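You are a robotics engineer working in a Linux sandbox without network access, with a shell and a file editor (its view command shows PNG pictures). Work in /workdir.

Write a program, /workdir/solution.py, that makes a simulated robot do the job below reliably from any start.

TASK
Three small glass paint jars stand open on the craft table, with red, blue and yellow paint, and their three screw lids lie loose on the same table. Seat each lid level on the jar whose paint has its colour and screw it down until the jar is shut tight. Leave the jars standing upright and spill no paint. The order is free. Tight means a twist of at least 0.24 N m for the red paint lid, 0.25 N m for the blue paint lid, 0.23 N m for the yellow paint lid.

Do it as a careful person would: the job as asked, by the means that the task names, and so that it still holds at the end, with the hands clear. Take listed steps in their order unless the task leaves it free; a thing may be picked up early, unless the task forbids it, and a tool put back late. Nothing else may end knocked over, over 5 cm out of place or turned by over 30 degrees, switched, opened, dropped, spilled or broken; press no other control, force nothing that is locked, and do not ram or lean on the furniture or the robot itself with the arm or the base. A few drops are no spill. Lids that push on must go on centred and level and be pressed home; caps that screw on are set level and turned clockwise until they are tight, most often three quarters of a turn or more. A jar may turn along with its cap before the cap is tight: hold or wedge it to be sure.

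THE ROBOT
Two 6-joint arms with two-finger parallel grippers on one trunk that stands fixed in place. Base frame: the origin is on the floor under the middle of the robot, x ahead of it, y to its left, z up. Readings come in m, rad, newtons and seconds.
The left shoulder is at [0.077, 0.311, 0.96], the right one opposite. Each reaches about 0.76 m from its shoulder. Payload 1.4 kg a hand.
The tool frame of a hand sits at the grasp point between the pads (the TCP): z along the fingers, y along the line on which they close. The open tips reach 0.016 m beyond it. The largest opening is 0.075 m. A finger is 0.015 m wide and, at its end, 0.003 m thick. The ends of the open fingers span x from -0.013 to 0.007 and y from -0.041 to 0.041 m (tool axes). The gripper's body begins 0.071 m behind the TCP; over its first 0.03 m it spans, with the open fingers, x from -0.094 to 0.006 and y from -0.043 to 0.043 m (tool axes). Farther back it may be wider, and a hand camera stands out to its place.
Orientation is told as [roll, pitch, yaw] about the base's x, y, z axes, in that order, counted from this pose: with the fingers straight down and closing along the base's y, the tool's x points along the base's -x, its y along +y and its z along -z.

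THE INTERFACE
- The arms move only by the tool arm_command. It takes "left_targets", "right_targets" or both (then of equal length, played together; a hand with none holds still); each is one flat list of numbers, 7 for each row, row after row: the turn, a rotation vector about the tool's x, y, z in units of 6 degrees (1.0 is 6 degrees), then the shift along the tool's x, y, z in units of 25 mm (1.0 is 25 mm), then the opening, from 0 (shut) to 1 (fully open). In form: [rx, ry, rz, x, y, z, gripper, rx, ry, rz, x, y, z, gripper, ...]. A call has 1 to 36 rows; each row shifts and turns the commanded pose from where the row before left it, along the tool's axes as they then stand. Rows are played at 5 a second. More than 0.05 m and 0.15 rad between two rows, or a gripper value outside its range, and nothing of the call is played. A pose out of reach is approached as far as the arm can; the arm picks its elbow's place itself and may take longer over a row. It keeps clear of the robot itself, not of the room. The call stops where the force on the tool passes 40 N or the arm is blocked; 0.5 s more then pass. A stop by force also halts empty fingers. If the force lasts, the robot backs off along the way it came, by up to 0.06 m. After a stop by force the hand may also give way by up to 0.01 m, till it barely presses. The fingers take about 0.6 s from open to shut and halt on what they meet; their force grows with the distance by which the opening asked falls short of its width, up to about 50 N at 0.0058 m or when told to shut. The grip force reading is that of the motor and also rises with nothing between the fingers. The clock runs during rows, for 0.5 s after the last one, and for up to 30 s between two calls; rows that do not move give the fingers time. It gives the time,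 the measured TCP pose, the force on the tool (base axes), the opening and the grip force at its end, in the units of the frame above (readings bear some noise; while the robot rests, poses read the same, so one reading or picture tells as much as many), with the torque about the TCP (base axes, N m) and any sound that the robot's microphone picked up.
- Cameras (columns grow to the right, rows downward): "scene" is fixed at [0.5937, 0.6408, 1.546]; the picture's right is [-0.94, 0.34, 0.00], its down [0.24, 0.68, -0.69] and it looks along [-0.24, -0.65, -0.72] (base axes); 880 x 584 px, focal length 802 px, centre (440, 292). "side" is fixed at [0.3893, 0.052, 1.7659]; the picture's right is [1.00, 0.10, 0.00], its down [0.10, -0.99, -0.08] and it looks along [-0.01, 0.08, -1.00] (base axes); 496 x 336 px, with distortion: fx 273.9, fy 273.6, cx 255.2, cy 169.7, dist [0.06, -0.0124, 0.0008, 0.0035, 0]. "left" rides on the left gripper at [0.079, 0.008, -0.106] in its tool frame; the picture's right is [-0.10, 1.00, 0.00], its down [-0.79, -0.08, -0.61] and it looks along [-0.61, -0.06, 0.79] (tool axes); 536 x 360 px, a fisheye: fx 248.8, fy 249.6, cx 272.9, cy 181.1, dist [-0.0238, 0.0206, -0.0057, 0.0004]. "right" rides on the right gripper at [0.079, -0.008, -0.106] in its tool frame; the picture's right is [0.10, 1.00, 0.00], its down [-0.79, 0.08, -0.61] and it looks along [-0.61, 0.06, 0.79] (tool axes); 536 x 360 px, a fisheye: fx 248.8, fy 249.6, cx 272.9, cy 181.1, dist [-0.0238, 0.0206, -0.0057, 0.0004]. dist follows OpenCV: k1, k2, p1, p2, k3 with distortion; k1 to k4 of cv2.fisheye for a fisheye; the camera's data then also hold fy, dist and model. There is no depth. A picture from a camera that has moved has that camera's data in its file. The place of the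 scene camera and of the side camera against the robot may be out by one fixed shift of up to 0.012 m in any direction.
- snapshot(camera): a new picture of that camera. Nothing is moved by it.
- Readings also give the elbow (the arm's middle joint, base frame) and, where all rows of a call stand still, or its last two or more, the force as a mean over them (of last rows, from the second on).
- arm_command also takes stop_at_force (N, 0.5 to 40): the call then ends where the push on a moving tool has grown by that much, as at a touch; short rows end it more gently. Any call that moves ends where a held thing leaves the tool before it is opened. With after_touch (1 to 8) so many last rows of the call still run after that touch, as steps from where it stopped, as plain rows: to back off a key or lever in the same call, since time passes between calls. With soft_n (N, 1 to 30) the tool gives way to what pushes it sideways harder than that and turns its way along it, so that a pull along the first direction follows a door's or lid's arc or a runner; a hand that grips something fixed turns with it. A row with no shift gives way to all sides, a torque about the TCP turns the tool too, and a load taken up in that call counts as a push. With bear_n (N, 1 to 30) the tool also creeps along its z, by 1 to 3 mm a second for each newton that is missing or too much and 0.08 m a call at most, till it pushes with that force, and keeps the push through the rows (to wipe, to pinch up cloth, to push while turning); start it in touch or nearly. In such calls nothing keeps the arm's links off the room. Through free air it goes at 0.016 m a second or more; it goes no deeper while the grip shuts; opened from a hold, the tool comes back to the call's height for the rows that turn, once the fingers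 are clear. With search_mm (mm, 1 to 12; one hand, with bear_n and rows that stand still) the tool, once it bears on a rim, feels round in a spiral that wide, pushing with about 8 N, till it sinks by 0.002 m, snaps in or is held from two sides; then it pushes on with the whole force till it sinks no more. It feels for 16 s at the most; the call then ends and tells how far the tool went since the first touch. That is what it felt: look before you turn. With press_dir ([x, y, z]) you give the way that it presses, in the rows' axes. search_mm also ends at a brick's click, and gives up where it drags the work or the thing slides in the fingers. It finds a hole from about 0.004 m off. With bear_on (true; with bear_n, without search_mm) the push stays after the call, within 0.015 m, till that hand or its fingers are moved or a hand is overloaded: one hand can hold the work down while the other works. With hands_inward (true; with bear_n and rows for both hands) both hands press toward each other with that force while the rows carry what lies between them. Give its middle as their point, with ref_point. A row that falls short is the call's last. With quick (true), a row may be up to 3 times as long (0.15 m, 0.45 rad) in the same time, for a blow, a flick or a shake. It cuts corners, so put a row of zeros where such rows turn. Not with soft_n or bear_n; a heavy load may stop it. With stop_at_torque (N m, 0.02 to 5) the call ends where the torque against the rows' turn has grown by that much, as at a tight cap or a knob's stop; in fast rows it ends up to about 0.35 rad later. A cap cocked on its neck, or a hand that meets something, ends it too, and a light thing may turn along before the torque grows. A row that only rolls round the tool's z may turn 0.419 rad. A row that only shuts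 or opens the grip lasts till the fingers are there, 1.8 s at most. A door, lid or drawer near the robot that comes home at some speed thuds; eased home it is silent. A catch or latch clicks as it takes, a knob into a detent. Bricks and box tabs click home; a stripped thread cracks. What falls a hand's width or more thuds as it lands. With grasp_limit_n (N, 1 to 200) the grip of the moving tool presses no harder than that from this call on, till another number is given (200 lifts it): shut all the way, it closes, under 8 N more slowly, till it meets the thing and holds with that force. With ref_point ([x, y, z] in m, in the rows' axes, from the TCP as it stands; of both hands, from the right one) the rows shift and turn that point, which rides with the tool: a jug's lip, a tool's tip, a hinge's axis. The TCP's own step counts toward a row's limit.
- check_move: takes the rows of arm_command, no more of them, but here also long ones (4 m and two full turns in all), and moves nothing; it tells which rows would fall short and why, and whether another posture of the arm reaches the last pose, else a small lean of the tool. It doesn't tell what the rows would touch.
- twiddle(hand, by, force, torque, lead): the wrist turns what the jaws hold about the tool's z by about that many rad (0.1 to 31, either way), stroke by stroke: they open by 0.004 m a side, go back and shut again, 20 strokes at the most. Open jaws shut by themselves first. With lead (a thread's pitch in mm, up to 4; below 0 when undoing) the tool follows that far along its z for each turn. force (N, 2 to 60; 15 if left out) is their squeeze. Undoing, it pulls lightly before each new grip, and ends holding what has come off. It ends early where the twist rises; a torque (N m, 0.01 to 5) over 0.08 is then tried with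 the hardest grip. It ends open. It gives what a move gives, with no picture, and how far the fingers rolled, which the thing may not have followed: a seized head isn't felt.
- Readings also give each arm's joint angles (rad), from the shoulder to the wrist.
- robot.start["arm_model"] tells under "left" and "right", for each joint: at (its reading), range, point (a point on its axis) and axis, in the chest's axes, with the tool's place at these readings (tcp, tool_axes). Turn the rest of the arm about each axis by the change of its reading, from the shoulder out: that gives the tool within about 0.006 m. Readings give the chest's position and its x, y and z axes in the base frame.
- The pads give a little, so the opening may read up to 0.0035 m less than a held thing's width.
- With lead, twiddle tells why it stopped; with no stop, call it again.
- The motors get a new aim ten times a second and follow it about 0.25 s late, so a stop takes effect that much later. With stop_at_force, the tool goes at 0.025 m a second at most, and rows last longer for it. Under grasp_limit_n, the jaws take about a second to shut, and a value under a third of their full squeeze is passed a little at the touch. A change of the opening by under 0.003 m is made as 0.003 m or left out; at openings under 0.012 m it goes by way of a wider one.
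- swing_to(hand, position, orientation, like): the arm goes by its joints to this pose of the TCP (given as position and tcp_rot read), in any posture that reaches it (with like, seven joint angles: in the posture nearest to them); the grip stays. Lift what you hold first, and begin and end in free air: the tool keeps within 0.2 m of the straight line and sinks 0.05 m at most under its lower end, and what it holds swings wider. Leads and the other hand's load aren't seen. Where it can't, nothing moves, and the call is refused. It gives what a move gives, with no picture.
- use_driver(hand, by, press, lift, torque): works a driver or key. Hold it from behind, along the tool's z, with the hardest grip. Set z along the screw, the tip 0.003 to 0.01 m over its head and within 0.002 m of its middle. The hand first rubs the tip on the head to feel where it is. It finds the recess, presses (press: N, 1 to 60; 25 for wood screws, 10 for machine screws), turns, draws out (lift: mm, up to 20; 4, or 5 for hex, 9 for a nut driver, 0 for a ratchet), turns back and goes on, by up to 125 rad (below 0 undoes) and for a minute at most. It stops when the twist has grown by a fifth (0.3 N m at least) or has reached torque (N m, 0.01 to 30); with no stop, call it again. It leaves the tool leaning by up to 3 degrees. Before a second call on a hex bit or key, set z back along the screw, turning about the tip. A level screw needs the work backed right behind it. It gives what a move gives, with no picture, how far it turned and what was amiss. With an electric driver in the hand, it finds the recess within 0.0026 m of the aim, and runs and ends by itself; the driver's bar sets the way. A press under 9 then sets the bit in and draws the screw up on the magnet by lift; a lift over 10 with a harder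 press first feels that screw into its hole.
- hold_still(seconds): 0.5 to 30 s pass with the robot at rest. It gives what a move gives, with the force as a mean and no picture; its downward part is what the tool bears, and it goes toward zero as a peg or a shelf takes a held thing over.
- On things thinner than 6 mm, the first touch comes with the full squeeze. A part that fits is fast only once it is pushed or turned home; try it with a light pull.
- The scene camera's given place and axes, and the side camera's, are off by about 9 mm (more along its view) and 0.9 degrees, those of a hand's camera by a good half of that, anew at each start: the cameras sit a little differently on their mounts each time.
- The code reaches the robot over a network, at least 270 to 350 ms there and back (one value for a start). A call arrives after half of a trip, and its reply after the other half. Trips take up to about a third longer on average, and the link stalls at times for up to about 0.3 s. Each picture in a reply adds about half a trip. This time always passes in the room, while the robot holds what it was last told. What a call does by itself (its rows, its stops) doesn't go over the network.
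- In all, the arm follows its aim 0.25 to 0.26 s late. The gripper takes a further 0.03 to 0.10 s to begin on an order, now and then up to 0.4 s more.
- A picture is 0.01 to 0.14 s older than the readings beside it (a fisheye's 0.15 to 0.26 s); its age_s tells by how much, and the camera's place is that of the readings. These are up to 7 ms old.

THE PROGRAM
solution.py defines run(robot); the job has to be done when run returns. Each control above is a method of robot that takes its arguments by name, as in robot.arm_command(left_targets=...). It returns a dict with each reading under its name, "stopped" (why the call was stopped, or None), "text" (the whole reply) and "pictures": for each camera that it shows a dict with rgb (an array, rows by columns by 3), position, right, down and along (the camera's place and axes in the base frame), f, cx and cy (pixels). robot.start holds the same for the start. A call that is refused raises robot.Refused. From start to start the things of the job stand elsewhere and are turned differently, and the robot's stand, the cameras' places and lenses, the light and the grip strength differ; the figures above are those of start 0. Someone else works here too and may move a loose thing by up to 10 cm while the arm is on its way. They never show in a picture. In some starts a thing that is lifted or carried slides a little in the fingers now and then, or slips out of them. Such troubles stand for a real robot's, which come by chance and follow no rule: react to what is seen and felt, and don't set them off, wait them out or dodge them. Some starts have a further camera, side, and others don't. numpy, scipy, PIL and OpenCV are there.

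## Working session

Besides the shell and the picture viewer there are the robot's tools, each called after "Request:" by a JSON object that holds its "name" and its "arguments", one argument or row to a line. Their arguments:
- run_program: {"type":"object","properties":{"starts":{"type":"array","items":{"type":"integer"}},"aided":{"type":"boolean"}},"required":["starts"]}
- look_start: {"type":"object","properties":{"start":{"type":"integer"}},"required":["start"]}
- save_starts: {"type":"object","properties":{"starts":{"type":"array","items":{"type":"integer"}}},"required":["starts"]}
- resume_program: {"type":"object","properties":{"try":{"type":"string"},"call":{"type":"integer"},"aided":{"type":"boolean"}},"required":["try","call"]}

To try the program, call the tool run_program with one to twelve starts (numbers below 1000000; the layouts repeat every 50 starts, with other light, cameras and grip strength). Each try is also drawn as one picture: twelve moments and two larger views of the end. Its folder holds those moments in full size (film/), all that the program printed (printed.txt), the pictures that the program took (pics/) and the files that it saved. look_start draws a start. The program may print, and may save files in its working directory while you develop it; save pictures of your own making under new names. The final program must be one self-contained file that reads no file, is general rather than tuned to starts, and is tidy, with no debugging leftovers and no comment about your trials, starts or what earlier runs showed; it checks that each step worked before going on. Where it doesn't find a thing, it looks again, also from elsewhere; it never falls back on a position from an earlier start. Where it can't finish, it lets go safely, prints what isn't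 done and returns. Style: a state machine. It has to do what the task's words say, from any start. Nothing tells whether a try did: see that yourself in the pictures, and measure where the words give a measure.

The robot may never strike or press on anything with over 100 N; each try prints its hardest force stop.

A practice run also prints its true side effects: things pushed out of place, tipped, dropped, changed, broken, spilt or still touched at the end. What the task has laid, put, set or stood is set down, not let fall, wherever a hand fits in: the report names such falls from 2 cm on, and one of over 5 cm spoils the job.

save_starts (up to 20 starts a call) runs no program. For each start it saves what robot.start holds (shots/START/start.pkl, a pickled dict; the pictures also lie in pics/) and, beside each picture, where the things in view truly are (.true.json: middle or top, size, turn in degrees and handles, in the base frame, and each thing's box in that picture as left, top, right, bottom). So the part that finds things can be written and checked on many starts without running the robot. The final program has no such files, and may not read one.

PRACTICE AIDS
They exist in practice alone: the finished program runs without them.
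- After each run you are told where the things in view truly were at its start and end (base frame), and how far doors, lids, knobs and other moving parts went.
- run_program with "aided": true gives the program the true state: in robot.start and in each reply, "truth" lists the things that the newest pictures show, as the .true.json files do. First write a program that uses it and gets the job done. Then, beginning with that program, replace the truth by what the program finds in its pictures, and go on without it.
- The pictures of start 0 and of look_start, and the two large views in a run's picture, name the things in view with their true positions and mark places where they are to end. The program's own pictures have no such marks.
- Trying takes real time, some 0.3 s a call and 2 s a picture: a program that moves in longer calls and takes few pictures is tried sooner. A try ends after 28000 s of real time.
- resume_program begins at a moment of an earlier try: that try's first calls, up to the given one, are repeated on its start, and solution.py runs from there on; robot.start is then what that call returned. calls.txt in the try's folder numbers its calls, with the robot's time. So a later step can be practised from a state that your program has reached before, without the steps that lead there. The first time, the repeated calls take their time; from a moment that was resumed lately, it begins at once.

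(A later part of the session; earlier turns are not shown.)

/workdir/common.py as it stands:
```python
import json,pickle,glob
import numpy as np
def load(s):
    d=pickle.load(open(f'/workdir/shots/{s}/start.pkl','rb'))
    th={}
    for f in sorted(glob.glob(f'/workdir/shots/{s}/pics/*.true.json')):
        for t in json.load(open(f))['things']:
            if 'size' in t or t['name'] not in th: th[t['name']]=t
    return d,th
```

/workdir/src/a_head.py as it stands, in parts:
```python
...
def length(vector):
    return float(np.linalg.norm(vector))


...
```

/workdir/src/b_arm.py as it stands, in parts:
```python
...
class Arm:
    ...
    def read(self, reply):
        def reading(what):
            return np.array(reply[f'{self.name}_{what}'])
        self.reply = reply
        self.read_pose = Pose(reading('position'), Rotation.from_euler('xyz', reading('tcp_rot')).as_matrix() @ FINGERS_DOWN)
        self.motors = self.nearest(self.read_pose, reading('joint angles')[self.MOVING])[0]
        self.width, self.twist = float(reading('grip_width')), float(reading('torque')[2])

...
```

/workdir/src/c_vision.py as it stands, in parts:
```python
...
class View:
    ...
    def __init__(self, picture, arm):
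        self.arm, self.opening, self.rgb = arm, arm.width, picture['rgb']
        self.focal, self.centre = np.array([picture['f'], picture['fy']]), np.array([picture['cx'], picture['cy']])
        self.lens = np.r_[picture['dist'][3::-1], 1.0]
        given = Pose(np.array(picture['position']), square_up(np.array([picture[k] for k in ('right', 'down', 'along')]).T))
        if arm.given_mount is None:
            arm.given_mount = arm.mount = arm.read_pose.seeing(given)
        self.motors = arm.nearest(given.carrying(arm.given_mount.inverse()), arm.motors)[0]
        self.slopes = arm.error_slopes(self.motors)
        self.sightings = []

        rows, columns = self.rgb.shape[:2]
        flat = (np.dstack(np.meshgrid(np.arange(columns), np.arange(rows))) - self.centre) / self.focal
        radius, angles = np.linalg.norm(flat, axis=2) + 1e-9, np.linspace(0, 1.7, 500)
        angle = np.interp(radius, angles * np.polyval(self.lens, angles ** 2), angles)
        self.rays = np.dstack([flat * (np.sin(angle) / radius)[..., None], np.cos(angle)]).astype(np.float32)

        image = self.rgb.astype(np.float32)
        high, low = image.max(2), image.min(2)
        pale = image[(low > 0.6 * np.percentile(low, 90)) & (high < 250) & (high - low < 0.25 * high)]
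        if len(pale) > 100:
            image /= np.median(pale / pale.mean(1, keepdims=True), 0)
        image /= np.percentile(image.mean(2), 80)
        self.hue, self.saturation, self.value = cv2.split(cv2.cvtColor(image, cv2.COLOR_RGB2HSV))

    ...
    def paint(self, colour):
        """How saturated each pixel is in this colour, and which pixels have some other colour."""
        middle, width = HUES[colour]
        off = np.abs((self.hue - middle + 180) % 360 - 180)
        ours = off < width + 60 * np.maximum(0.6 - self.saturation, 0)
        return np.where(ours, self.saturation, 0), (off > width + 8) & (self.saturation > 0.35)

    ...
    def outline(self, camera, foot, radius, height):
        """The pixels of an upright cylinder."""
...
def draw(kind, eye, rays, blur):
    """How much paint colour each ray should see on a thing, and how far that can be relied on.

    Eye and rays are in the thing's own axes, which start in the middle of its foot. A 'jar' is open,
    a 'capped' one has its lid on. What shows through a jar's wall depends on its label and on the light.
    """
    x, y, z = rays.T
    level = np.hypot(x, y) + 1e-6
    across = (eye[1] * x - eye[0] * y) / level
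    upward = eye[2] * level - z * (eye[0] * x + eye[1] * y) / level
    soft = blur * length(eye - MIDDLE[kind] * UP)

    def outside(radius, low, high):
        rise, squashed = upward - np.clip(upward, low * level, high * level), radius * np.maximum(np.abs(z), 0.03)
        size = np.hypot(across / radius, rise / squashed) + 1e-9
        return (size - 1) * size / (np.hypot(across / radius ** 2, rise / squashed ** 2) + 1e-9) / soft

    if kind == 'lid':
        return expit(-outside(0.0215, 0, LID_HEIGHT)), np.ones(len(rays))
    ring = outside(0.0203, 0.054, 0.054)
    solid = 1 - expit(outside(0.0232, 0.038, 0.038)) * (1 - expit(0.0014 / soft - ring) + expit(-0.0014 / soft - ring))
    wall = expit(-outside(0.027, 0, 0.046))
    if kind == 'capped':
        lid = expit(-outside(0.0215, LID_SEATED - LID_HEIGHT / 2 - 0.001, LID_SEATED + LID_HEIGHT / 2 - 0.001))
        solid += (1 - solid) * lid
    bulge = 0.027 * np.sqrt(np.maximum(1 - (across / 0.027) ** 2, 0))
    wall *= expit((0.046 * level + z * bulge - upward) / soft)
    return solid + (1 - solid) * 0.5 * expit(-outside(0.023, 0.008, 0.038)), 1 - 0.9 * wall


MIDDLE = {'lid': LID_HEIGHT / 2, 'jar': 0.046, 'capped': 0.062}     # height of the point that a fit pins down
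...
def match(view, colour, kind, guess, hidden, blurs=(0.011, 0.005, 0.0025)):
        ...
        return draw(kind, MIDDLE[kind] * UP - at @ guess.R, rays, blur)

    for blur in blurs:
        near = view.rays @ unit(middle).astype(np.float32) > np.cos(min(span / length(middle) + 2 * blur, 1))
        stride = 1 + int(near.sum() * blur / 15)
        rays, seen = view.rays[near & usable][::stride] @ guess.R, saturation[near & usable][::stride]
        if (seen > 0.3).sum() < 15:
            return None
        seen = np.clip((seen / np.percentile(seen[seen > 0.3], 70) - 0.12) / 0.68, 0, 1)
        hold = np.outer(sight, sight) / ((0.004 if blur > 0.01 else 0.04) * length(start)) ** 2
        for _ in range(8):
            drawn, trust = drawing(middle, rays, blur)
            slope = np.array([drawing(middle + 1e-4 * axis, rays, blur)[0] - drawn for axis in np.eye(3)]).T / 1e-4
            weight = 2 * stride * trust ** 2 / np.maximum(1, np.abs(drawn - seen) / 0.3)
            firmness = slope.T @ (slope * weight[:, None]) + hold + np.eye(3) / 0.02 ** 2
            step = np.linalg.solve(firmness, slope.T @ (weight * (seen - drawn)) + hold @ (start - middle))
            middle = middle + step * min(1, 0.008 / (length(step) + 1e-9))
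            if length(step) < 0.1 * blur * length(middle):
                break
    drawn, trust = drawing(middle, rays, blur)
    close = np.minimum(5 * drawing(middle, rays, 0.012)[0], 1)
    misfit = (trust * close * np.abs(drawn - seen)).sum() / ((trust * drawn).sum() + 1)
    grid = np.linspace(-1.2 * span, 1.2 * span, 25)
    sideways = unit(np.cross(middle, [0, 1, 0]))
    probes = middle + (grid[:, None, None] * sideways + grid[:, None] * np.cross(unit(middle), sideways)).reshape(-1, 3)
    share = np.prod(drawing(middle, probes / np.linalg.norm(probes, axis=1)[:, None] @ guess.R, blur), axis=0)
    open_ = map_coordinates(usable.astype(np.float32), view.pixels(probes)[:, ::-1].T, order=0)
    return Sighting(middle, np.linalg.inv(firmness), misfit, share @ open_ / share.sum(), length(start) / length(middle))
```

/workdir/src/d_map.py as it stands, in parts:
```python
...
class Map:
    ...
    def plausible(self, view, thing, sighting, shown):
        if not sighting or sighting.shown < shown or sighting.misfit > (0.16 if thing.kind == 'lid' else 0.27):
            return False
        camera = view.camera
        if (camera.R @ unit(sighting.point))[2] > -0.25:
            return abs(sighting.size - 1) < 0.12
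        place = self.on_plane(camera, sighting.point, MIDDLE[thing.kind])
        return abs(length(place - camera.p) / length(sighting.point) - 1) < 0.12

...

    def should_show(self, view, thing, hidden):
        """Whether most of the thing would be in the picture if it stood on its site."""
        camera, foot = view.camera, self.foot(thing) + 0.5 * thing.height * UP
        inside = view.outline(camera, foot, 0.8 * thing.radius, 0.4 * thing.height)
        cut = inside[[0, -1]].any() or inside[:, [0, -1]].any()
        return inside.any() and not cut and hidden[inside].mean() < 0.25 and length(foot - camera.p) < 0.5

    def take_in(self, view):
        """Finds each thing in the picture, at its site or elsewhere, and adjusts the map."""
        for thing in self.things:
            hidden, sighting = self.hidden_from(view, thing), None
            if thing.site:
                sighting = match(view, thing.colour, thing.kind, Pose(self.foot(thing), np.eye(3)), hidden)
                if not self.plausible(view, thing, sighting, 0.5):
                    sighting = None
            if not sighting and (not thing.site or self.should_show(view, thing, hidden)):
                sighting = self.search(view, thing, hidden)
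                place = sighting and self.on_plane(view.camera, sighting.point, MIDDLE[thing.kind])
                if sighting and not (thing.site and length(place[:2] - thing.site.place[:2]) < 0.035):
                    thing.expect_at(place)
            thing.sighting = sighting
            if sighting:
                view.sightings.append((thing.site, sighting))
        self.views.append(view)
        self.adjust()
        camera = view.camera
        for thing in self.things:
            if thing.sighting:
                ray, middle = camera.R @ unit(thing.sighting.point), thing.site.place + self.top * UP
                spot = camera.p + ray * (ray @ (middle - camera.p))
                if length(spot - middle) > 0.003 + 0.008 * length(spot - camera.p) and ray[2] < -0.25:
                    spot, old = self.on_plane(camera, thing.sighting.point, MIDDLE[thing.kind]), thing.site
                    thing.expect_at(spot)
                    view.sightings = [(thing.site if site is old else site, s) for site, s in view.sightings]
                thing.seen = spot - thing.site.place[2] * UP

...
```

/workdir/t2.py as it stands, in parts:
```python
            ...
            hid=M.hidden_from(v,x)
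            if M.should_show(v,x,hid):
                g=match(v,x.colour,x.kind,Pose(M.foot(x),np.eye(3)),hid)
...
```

View /workdir/v/a.png

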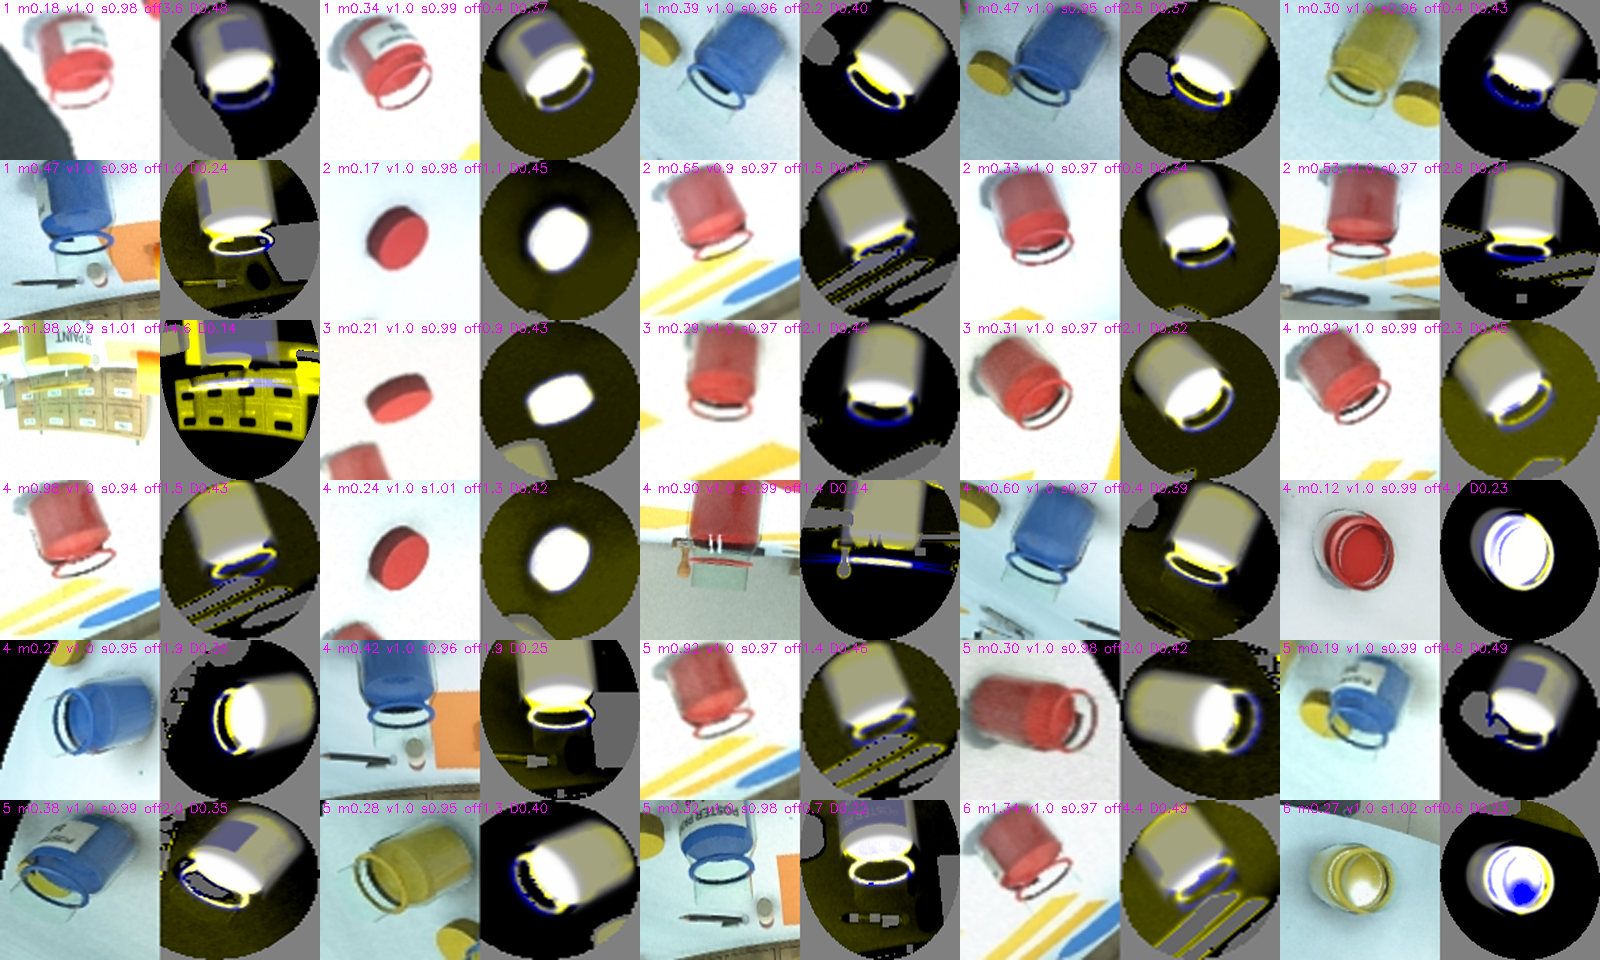

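```bash
cd /workdir && python3 - <<'EOF'
s=open('src/c_vision.py').read()
s=s.replace("""            image /= np.median(pale / pale.mean(1, keepdims=True), 0)
""","""            cast = np.median(pale / pale.mean(1, keepdims=True), 0)
            image = np.minimum(image / cast, 255 / cast.max())
""")
s=s.replace("""        seen = np.clip((seen / np.percentile(seen[seen > 0.3], 70) - 0.12) / 0.68, 0, 1)
""","""        full = np.percentile(seen[seen > 0.3], 70)
        none = np.clip(np.percentile(seen, 25) + 0.05, 0.12 * full, 0.4 * full)
        seen = np.clip((seen - none) / (0.8 * full - none), 0, 1)
""")
s=s.replace("/ ((trust * drawn).sum() + 1)","/ (drawn.sum() + 1)")
s=s.replace("outside(0.0232, 0.038, 0.038)","outside(0.0232, 0.037, 0.040)")
open('src/c_vision.py','w').write(s)
s=open('src/d_map.py').read()
a=s.index("    def should_show("); b=s.index("    def take_in(")
s=s[:a]+'''    def in_view(self, view, thing, hidden):
        """The pixels of the thing's upper part if it stood on its site; None unless they are in plain view."""
        camera = view.camera
        foot = self.foot(thing) + (MIDDLE[thing.kind] - 0.007) * UP
        inside = view.outline(camera, foot, 0.017, 0.007)
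        cut = inside[[0, -1]].any() or inside[:, [0, -1]].any()
        return inside if inside.any() and not cut and hidden[inside].mean() < 0.25 and length(foot - camera.p) < 0.5 else None

    def is_gone(self, view, thing, hidden):
        """Whether the picture shows that the thing's colour does not fill its site."""
        inside = self.in_view(view, thing, hidden)
        return inside is not None and (view.paint(thing.colour)[0][inside & ~hidden] > 0.3).mean() < 0.4

'''+s[b:]
s=s.replace("self.should_show(view, thing, hidden)","self.is_gone(view, thing, hidden)").replace("(0.16 if thing.kind == 'lid' else 0.27)","(0.16 if thing.kind == 'lid' else 0.22)")
open('src/d_map.py','w').write(s)
EOF
sed -i 's/if M.should_show(v,x,hid):/if M.in_view(v,x,hid) is not None:/' t2.py; python3 t2.py 1 2 3 4 5 6 2>&1 | cut -c1-230
```

```text
1 top 0.7559 edge 0.263 0.27 [[4, 3], [2, 5], [-3, 7], [5, 5], [0, 5], [-3, 6]]
2 top 0.754 edge 0.266 0.27 [[-4, 1], [-4, 0], [-4, -1], [-5, 0], [-4, 0], [-4, -1]]
3 top 0.7564 edge 0.313 0.32 [[2, 5], [0, 7], [-4, 8], [4, 7], [-1, 6], [-4, 6]]
4 top 0.7596 edge 0.263 0.27 [[-1, -4], [-1, -5], [1, -4], [-1, -5], [-1, -4], [1, -4]]
new site 5 right 8 the red jar [ -7.19 -22.78   0.39]
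5 top 0.757 edge 0.265 0.27 [[-1, 4], [-2, 5], [-3, 6], [0, 5], [-3, 4], [-4, 5]]
6 top 0.7579 edge 0.268 0.27 [[-7, -4], [-6, -7], [-2, -7], [-7, -7], [-5, -6], [-3, -5]]
jar 359 [0.11 0.16 0.35 0.02 0.05 0.09 1.18 2.4  7.48 0.89 1.95 8.89]
lid 346 [0.06 0.09 0.12 0.02 0.04 0.08 1.05 2.05 3.55 0.79 1.57 3.16]
36
```

View /workdir/v/a.png

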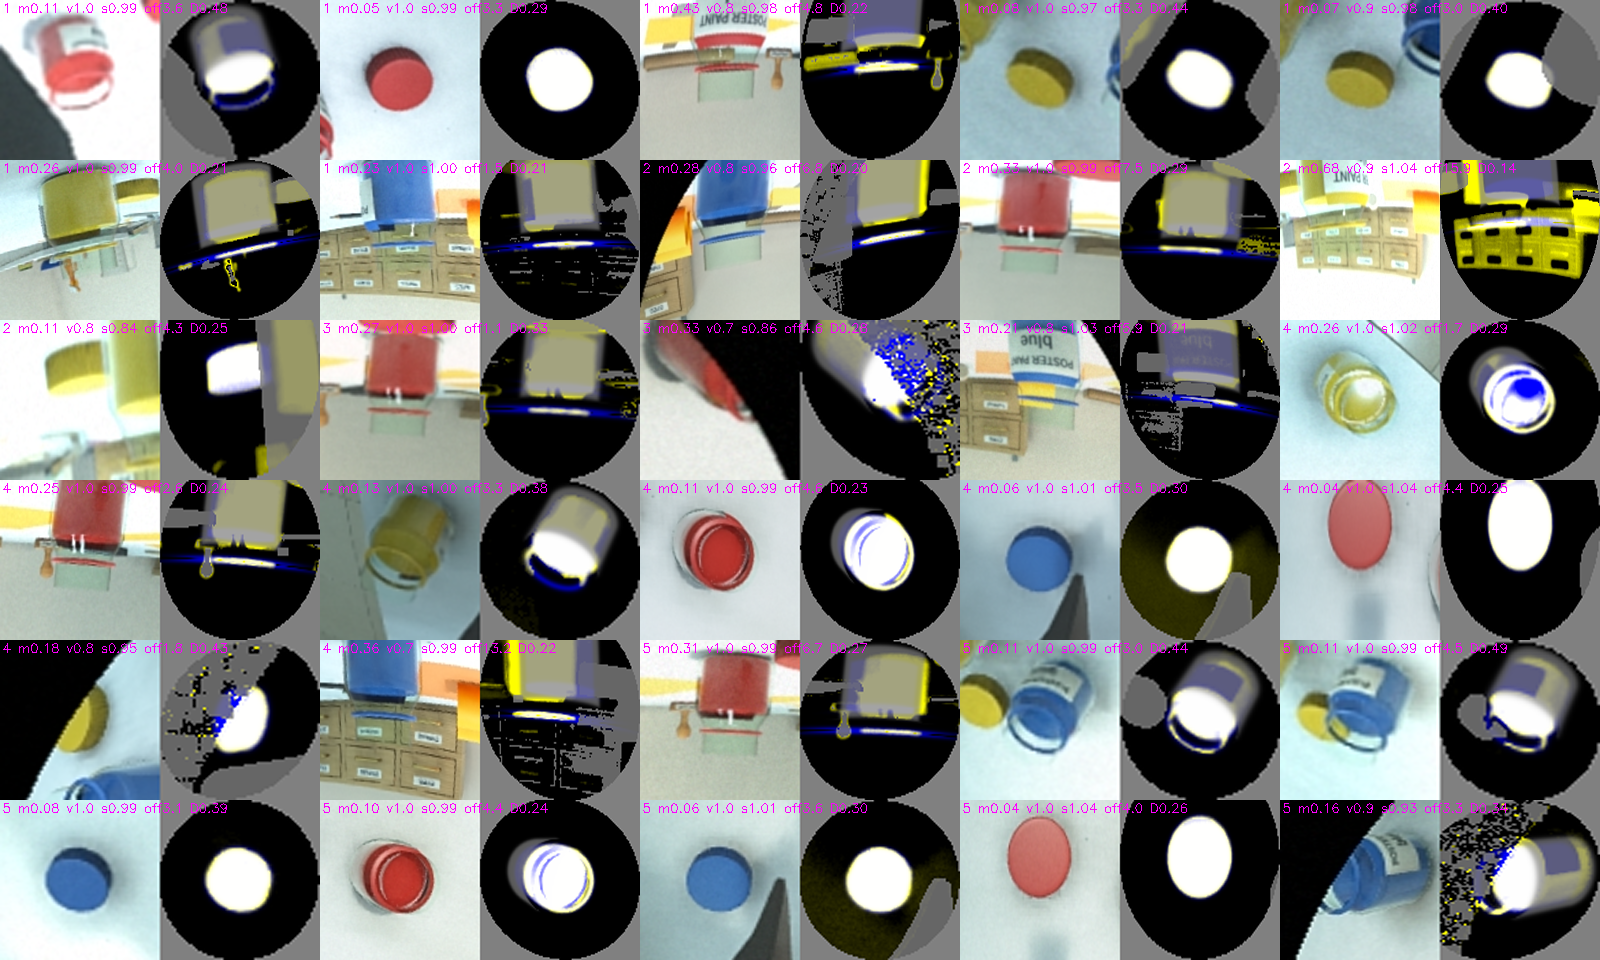

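```bash
cd /workdir && ls -la . src && cat src/a_head.py src/b_arm.py
```

```text
.:
total 176
drwxr-xr-x  8 agent agent 4096 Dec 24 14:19 .
drwxr-xr-x 22 root  root  4096 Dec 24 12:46 ..
-rw-r--r--  1 agent agent 1093 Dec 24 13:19 an4.py
-rw-r--r--  1 agent agent  884 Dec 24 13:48 c1.py
-rw-r--r--  1 agent agent  897 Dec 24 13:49 c2.py
-rw-r--r--  1 agent agent 1982 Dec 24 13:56 c3.py
-rw-r--r--  1 agent agent  995 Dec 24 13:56 c4.py
-rw-r--r--  1 agent agent 2094 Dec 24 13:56 c5.py
-rw-r--r--  1 agent agent 1091 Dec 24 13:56 c6.py
-rw-r--r--  1 agent agent 2187 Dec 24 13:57 c7.py
-rw-r--r--  1 agent agent 3413 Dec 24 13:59 c8.py
-rw-r--r--  1 agent agent  677 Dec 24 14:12 c9.py
-rw-r--r--  1 agent agent  330 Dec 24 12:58 common.py
-rw-r--r--  1 agent agent 1240 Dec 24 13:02 e1.py
-rw-r--r--  1 agent agent  922 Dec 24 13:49 e10.py
-rw-r--r--  1 agent agent  830 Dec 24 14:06 e11.py
-rw-r--r--  1 agent agent 1329 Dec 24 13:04 e2.py
-rw-r--r--  1 agent agent  338 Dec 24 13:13 e3.py
-rw-r--r--  1 agent agent 1505 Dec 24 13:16 e4.py
-rw-r--r--  1 agent agent 1428 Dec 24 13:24 e5.py
-rw-r--r--  1 agent agent 1024 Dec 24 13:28 e6.py
-rw-r--r--  1 agent agent  696 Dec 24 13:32 e7.py
-rw-r--r--  1 agent agent 2283 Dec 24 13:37 e8.py
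-rw-r--r--  1 agent agent  838 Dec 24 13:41 e9.py
-rw-r--r--  1 agent agent 1552 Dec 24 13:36 geo.py
-rw-r--r--  1 agent agent 1723 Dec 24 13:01 kin.py
-rw-r--r--  1 agent agent 2675 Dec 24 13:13 lib0.py
-rw-r--r--  1 agent agent 4426 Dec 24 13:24 lib1.py
-rw-r--r--  1 agent agent 1537 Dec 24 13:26 model0.py
-rw-r--r--  1 agent agent  832 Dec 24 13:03 mont.py
drwxr-xr-x  2 agent agent 4096 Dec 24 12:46 pics
drwxr-xr-x 21 agent agent 4096 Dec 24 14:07 runs
drwxr-xr-x 42 agent agent 4096 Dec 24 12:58 shots
-rw-r--r--  1 agent agent 6793 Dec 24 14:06 solution.py
drwxr-xr-x  2 agent agent 4096 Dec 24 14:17 src
-rw-r--r--  1 agent agent 1438 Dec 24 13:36 srch.py
drwxr-xr-x  3 agent agent 4096 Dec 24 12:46 start0
-rw-r--r--  1 agent agent 1627 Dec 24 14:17 t1.py
-rw-r--r--  1 agent agent 2731 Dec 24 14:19 t2.py
drwxr-xr-x  2 agent agent 4096 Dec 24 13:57 v
-rw-r--r--  1 agent agent 5218 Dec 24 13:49 vis0.py

src:
total 48
drwxr-xr-x 2 agent agent  4096 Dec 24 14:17 .
drwxr-xr-x 8 agent agent  4096 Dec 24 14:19 ..
-rw-r--r-- 1 agent agent  3304 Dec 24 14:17 a_head.py
-rw-r--r-- 1 agent agent  8943 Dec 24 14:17 b_arm.py
-rw-r--r-- 1 agent agent 10666 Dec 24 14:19 c_vision.py
-rw-r--r-- 1 agent agent 11210 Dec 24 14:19 d_map.py
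"""Shuts three open paint jars with their screw lids.

For each colour, one arm brings the jar to the table's near edge, hooks the lid over its neck and
screws it down stroke by stroke, while the other arm holds the jar from the side. The jar then goes
back to where it stood. Every place comes from the hand cameras, and the same pictures calibrate
the arms. Lengths are in metres; headings and tilts are in degrees.
"""
import heapq
from collections import Counter, namedtuple
from itertools import product

import cv2
import numpy as np
from scipy.ndimage import map_coordinates, uniform_filter1d
from scipy.optimize import least_squares
from scipy.spatial.transform import Rotation
from scipy.special import expit

HUES = {'yellow': (52, 13), 'blue': (215, 22), 'red': (0, 16)}      # middle and half width
UP = np.array([0.0, 0.0, 1.0])
FINGERS_DOWN = np.diag([-1.0, 1.0, -1.0])
FULL_OPENING = 0.075

JAR_RADIUS, JAR_HEIGHT, NECK_RADIUS = 0.026, 0.068, 0.020
LID_RADIUS, LID_HEIGHT = 0.022, 0.015
LID_SEATED, LID_SHUT = 0.067, 0.0645        # height of the lid's middle over the jar's foot


class Trouble(Exception):
    """A step did not work; the message says how."""


def turn(vector):
    """The rotation matrix of a rotation vector."""
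    angle = np.sqrt(vector @ vector) + 1e-12
    x, y, z = vector / angle
    cross = np.array([[0, -z, y], [z, 0, -x], [-y, x, 0]])
    return np.eye(3) + np.sin(angle) * cross + (1 - np.cos(angle)) * cross @ cross


def turn_vector(matrix):
    return Rotation.from_matrix(matrix).as_rotvec()


def square_up(matrix):
    """The rotation matrix nearest to one with rounded entries."""
    u, _, v = np.linalg.svd(matrix)
    return u @ v


def tool_axes(heading, tilt):
    """Fingers down and turned to the heading, then swung forward along it by the tilt."""
    return turn(np.radians(heading) * UP) @ turn(np.radians([0.0, -tilt, 0.0])) @ FINGERS_DOWN


def length(vector):
    return float(np.linalg.norm(vector))


def unit(vector):
    return vector / length(vector)


class Pose(namedtuple('Pose', 'p R')):
    """A place and three axes."""

    @classmethod
    def placing(cls, point, target, axes):
        """The pose with these axes that puts its own point on the target."""
        return cls(target - axes @ point, axes)

    def point(self, local):
        return self.p + np.asarray(local) @ self.R.T

    def local(self, point):
        return (np.asarray(point) - self.p) @ self.R

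    def carrying(self, inner):
        return Pose(self.point(inner.p), self.R @ inner.R)

    def seeing(self, other):
        return Pose(self.local(other.p), self.R.T @ other.R)

    def inverse(self):
        return Pose(-self.p @ self.R, self.R.T)

    def raised(self, height):
        return Pose(self.p + height * UP, self.R)

    def toward(self, goal, step, angle, pivot=(0.0, 0.0, 0.0)):
        """Poses up to the goal, with the pivot on a straight line, in steps of at most this size."""
        swing = turn_vector(goal.R @ self.R.T)
        count = int(max(length(goal.p - self.p) / step, length(swing) / angle)) + 1
        first, last = self.point(pivot), goal.point(pivot)
        return [Pose.placing(np.asarray(pivot), first + (last - first) * t, turn(swing * t) @ self.R)
                for t in np.arange(1, count + 1) / count]


# ---------------------------------------------------------------------------------------- the arms

def ball_row(first, last, radius):
    count = max(2, int(length(np.subtract(last, first)) / max(radius, 0.004)) + 1)
    return np.c_[np.linspace(first, last, count), np.full(count, radius)]


def hand_balls(side):
    """The shut hand as balls (x, y, z, radius) in tool axes, and the way each goes as it opens."""
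    finger = [ball_row([back + r, r, z], [0.007 - r, r, z], r) for z, back, r in (
        (0.014, -0.011, 0.002), (0.008, -0.017, 0.002), (0.002, -0.023, 0.003), (-0.005, -0.030, 0.0035),
        (-0.014, -0.038, 0.0045), (-0.024, -0.047, 0.0065), (-0.037, -0.065, 0.009))]
    finger = np.vstack(finger + [ball_row([-0.087, y, -0.054], [0, y, -0.054], 0.008) for y in (0.007, 0.022)])
    body = [ball_row([-0.083, y, -0.072], [-0.005, y, -0.072], 0.012) for y in (-0.033, -0.011, 0.011, 0.033)]
    body += [ball_row([-0.044, 0, -0.10], [-0.044, 0, -0.17], 0.031), [[-0.08, 0, -0.095, 0.018]]]
    body += [ball_row([-0.015, 0, -0.119], [0.08, side * 0.008, -0.119], 0.006), [[0.089, side * 0.009, -0.119, 0.017]]]
    body = np.vstack(body)
    ways = np.repeat([0.5, -0.5, 0.0], [len(finger), len(finger), len(body)])
    return np.vstack([finger, finger * [1, -1, 1, 1], body]), ways


class Arm:
    """One arm, moved in true poses: what its motors read, corrected by the joints' errors."""

    MOVING = [0, 1, 3, 4, 5, 6]
    LAG = np.array([3.5, 13, 9.5, 6, 6.3, 4.8]) * 1e-3      # rad by which friction holds each joint back
    # The errors are six offsets (rad) and the sag of the three pitch joints (rad per N m).
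    USUAL_ERROR = np.radians([0, 0, 0, 0, 0, 0, 0.08, 0.1, 0.4])
    ERROR_SPREAD = np.radians([0.9, 0.9, 0.9, 1.5, 2.0, 2.0, 0.07, 0.1, 0.3])

    def __init__(self, robot, name):
        self.robot, self.name, self.side = robot, name, 1 if name == 'left' else -1
        model = robot.start['arm_model'][name]
        chest = Pose(np.array(robot.start['chest position']), square_up(np.array(robot.start['chest axes']).T))
        self.rest, self.limits = np.array(model['at'])[self.MOVING], np.array(model['range'])[self.MOVING]
        self.pivots = chest.point(model['point'])[self.MOVING]
        self.axes = np.array([unit(chest.R @ model['axis'][i]) for i in self.MOVING])
        self.tool = chest.carrying(Pose(np.array(model['tcp']), square_up(np.array(model['tool_axes']).T)))
        self.shape, self.spread = hand_balls(self.side)
        self.error = self.USUAL_ERROR.copy()
        self.lead = np.zeros(6)         # how far the joints' aims lie ahead of the joints
        self.read(robot.start)
        self.opening = min(self.width, FULL_OPENING)
        self.given_mount = self.mount = None
        self.held = None                # the thing between the fingers

    def chain(self, joints):
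        """The tool's pose at these joint angles, and each joint's pivot and axis."""
        shift, axes, pivots, lines = np.zeros(3), np.eye(3), [], []
        for pivot, axis, angle in zip(self.pivots, self.axes, joints - self.rest):
            pivots.append(shift + axes @ pivot)
            lines.append(axes @ axis)
            axes = axes @ turn(axis * angle)
            shift = pivots[-1] - axes @ pivot
        return Pose(shift, axes).carrying(self.tool), np.array(pivots), np.array(lines)

    def nearest(self, pose, joints):
        """The joint angles that come nearest to the pose, and by how much they miss it."""
        for _ in range(30):
            now, pivots, axes = self.chain(joints)
            miss = np.r_[pose.p - now.p, 0.2 * turn_vector(pose.R @ now.R.T)]
            if length(miss) < 1e-5:
                break
            slope = np.vstack([np.cross(axes, now.p - pivots).T, 0.2 * axes.T])
            step = slope.T @ np.linalg.solve(slope @ slope.T + 1e-4 * np.eye(6), miss)
            joints = np.clip(joints + step * min(1, 0.5 / np.abs(step).max()), *self.limits.T)
        return joints, length(miss)

    def reach(self, pose):
        """Joint angles for the pose, or None where it is out of easy reach."""
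        wrist = pose.point([-0.044, 0, -0.166])
        if length(wrist - self.pivots[1]) > 0.58:
            return None
        joints, miss = self.nearest(pose, self.rest)
        pivots = self.chain(joints)[1]
        bent = unit(pivots[2] - pivots[1]) @ unit(pivots[3] - pivots[2]) < 0.93
        free = min((joints - self.limits[:, 0]).min(), (self.limits[:, 1] - joints).min()) > 0.07
        return joints if miss < 1e-3 and bent and free else None

    def error_slopes(self, joints):
        """How much each joint's true angle changes with each of the arm's errors."""
        pose, pivots, axes = self.chain(joints)
        middles = np.array([(pivots[1] + pivots[2]) / 2, (pivots[2] + pivots[3]) / 2, pivots[4],
                            pose.point([-0.044, 0, -0.11])])
        weights = -9.8 * np.outer([1.2, 0.7, 0.5, 1.0], UP)
        slopes = np.c_[np.eye(6), np.zeros((6, 3))]
        for i in range(3):
            slopes[i + 1, 6 + i] = np.cross(middles[i:] - pivots[i + 1], weights[i:]).sum(0) @ axes[i + 1]
        return slopes

    def bend(self, motors):
        return self.error_slopes(motors) @ self.error

    @property
    def joints(self):
        return self.motors + self.bend(self.motors)

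    @property
    def pose(self):
        return self.chain(self.joints)[0]

    def hand(self, pose, opening):
        """The hand as balls in the base frame."""
        return np.c_[pose.point(self.shape[:, :3] + np.outer(self.spread * opening, [0, 1, 0])), self.shape[:, 3]]

    def body(self, joints, opening):
        """The hand, wrist and forearm as balls in the base frame."""
        pose, pivots, _ = self.chain(joints)
        wrist = pose.point([-0.044, 0, -0.166])
        motor = unit(pivots[4] - wrist)
        return np.vstack([self.hand(pose, opening), ball_row(wrist + 0.035 * motor, wrist + 0.065 * motor, 0.037),
                          ball_row(0.6 * wrist + 0.4 * pivots[3], pivots[3], 0.042),
                          ball_row(pivots[3], pivots[2], 0.035)])

    def read(self, reply):
        def reading(what):
            return np.array(reply[f'{self.name}_{what}'])
        self.reply = reply
        self.read_pose = Pose(reading('position'), Rotation.from_euler('xyz', reading('tcp_rot')).as_matrix() @ FINGERS_DOWN)
        self.motors = self.nearest(self.read_pose, reading('joint angles')[self.MOVING])[0]
        self.width, self.twist = float(reading('grip_width')), float(reading('torque')[2])

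    def command(self, rows, **options):
        reply = self.robot.arm_command(**{f'{self.name}_targets': [float(x) for x in np.ravel(rows)]}, **options)
        self.read(reply)
        if reply['stopped']:
            self.lead = np.zeros(6)
            raise Trouble(f'the {self.name} arm was stopped: {reply["stopped"]}')

    def play(self, route, touching=False):
        """Goes through these true joint angles, aiming ahead of each joint by what friction costs it."""
        before = mark = self.motors
        lead = np.clip(self.lead, -self.LAG, self.LAG)
        aim, rows = self.chain(before + self.lead)[0], []
        for joints in route:
            motors = joints - self.bend(joints - self.bend(joints))
            moves = np.abs(motors - mark) > 1.2e-3
            lead, mark = np.where(moves, self.LAG * np.sign(motors - mark), lead), np.where(moves, motors, mark)
            for pose in aim.toward(self.chain(motors + lead)[0], 0.045, 0.14):
                step = aim.seeing(pose)
                rows.append(np.r_[turn_vector(step.R) / np.radians(6), step.p / 0.025, self.opening / FULL_OPENING])
                aim = pose
        for first in range(0, len(rows), 36):
            self.command(rows[first:first + 36])
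        self.lead = motors + lead - self.motors
        if not touching:
            moved = np.abs(self.motors - before) > 2e-3
            self.lead = np.where(moved, np.sign(lead) * self.LAG, np.clip(self.lead, -self.LAG, self.LAG))

    def follow(self, poses, touching=False):
        route = [self.joints]
        for pose in poses:
            route.append(self.nearest(pose, route[-1])[0])
        self.play(route[1:], touching)

    def move(self, goal, step=0.015, angle=0.08, pivot=(0.0, 0.0, 0.0), touching=False):
        """Goes to the goal in a straight line."""
        self.follow(self.pose.toward(goal, step, angle, pivot), touching)

    def settle(self, goal, within=0.001):
        """Takes out what is left between the tool and the goal; in free air only."""
        for _ in range(2):
            miss = self.pose.seeing(goal)
            if length(miss.p) > within or length(turn_vector(miss.R)) > 10 * within:
                self.move(goal)

    def grip(self, opening, force=200):
        self.opening = opening
        self.command([0, 0, 0, 0, 0, 0, opening / FULL_OPENING], grasp_limit_n=force)
```

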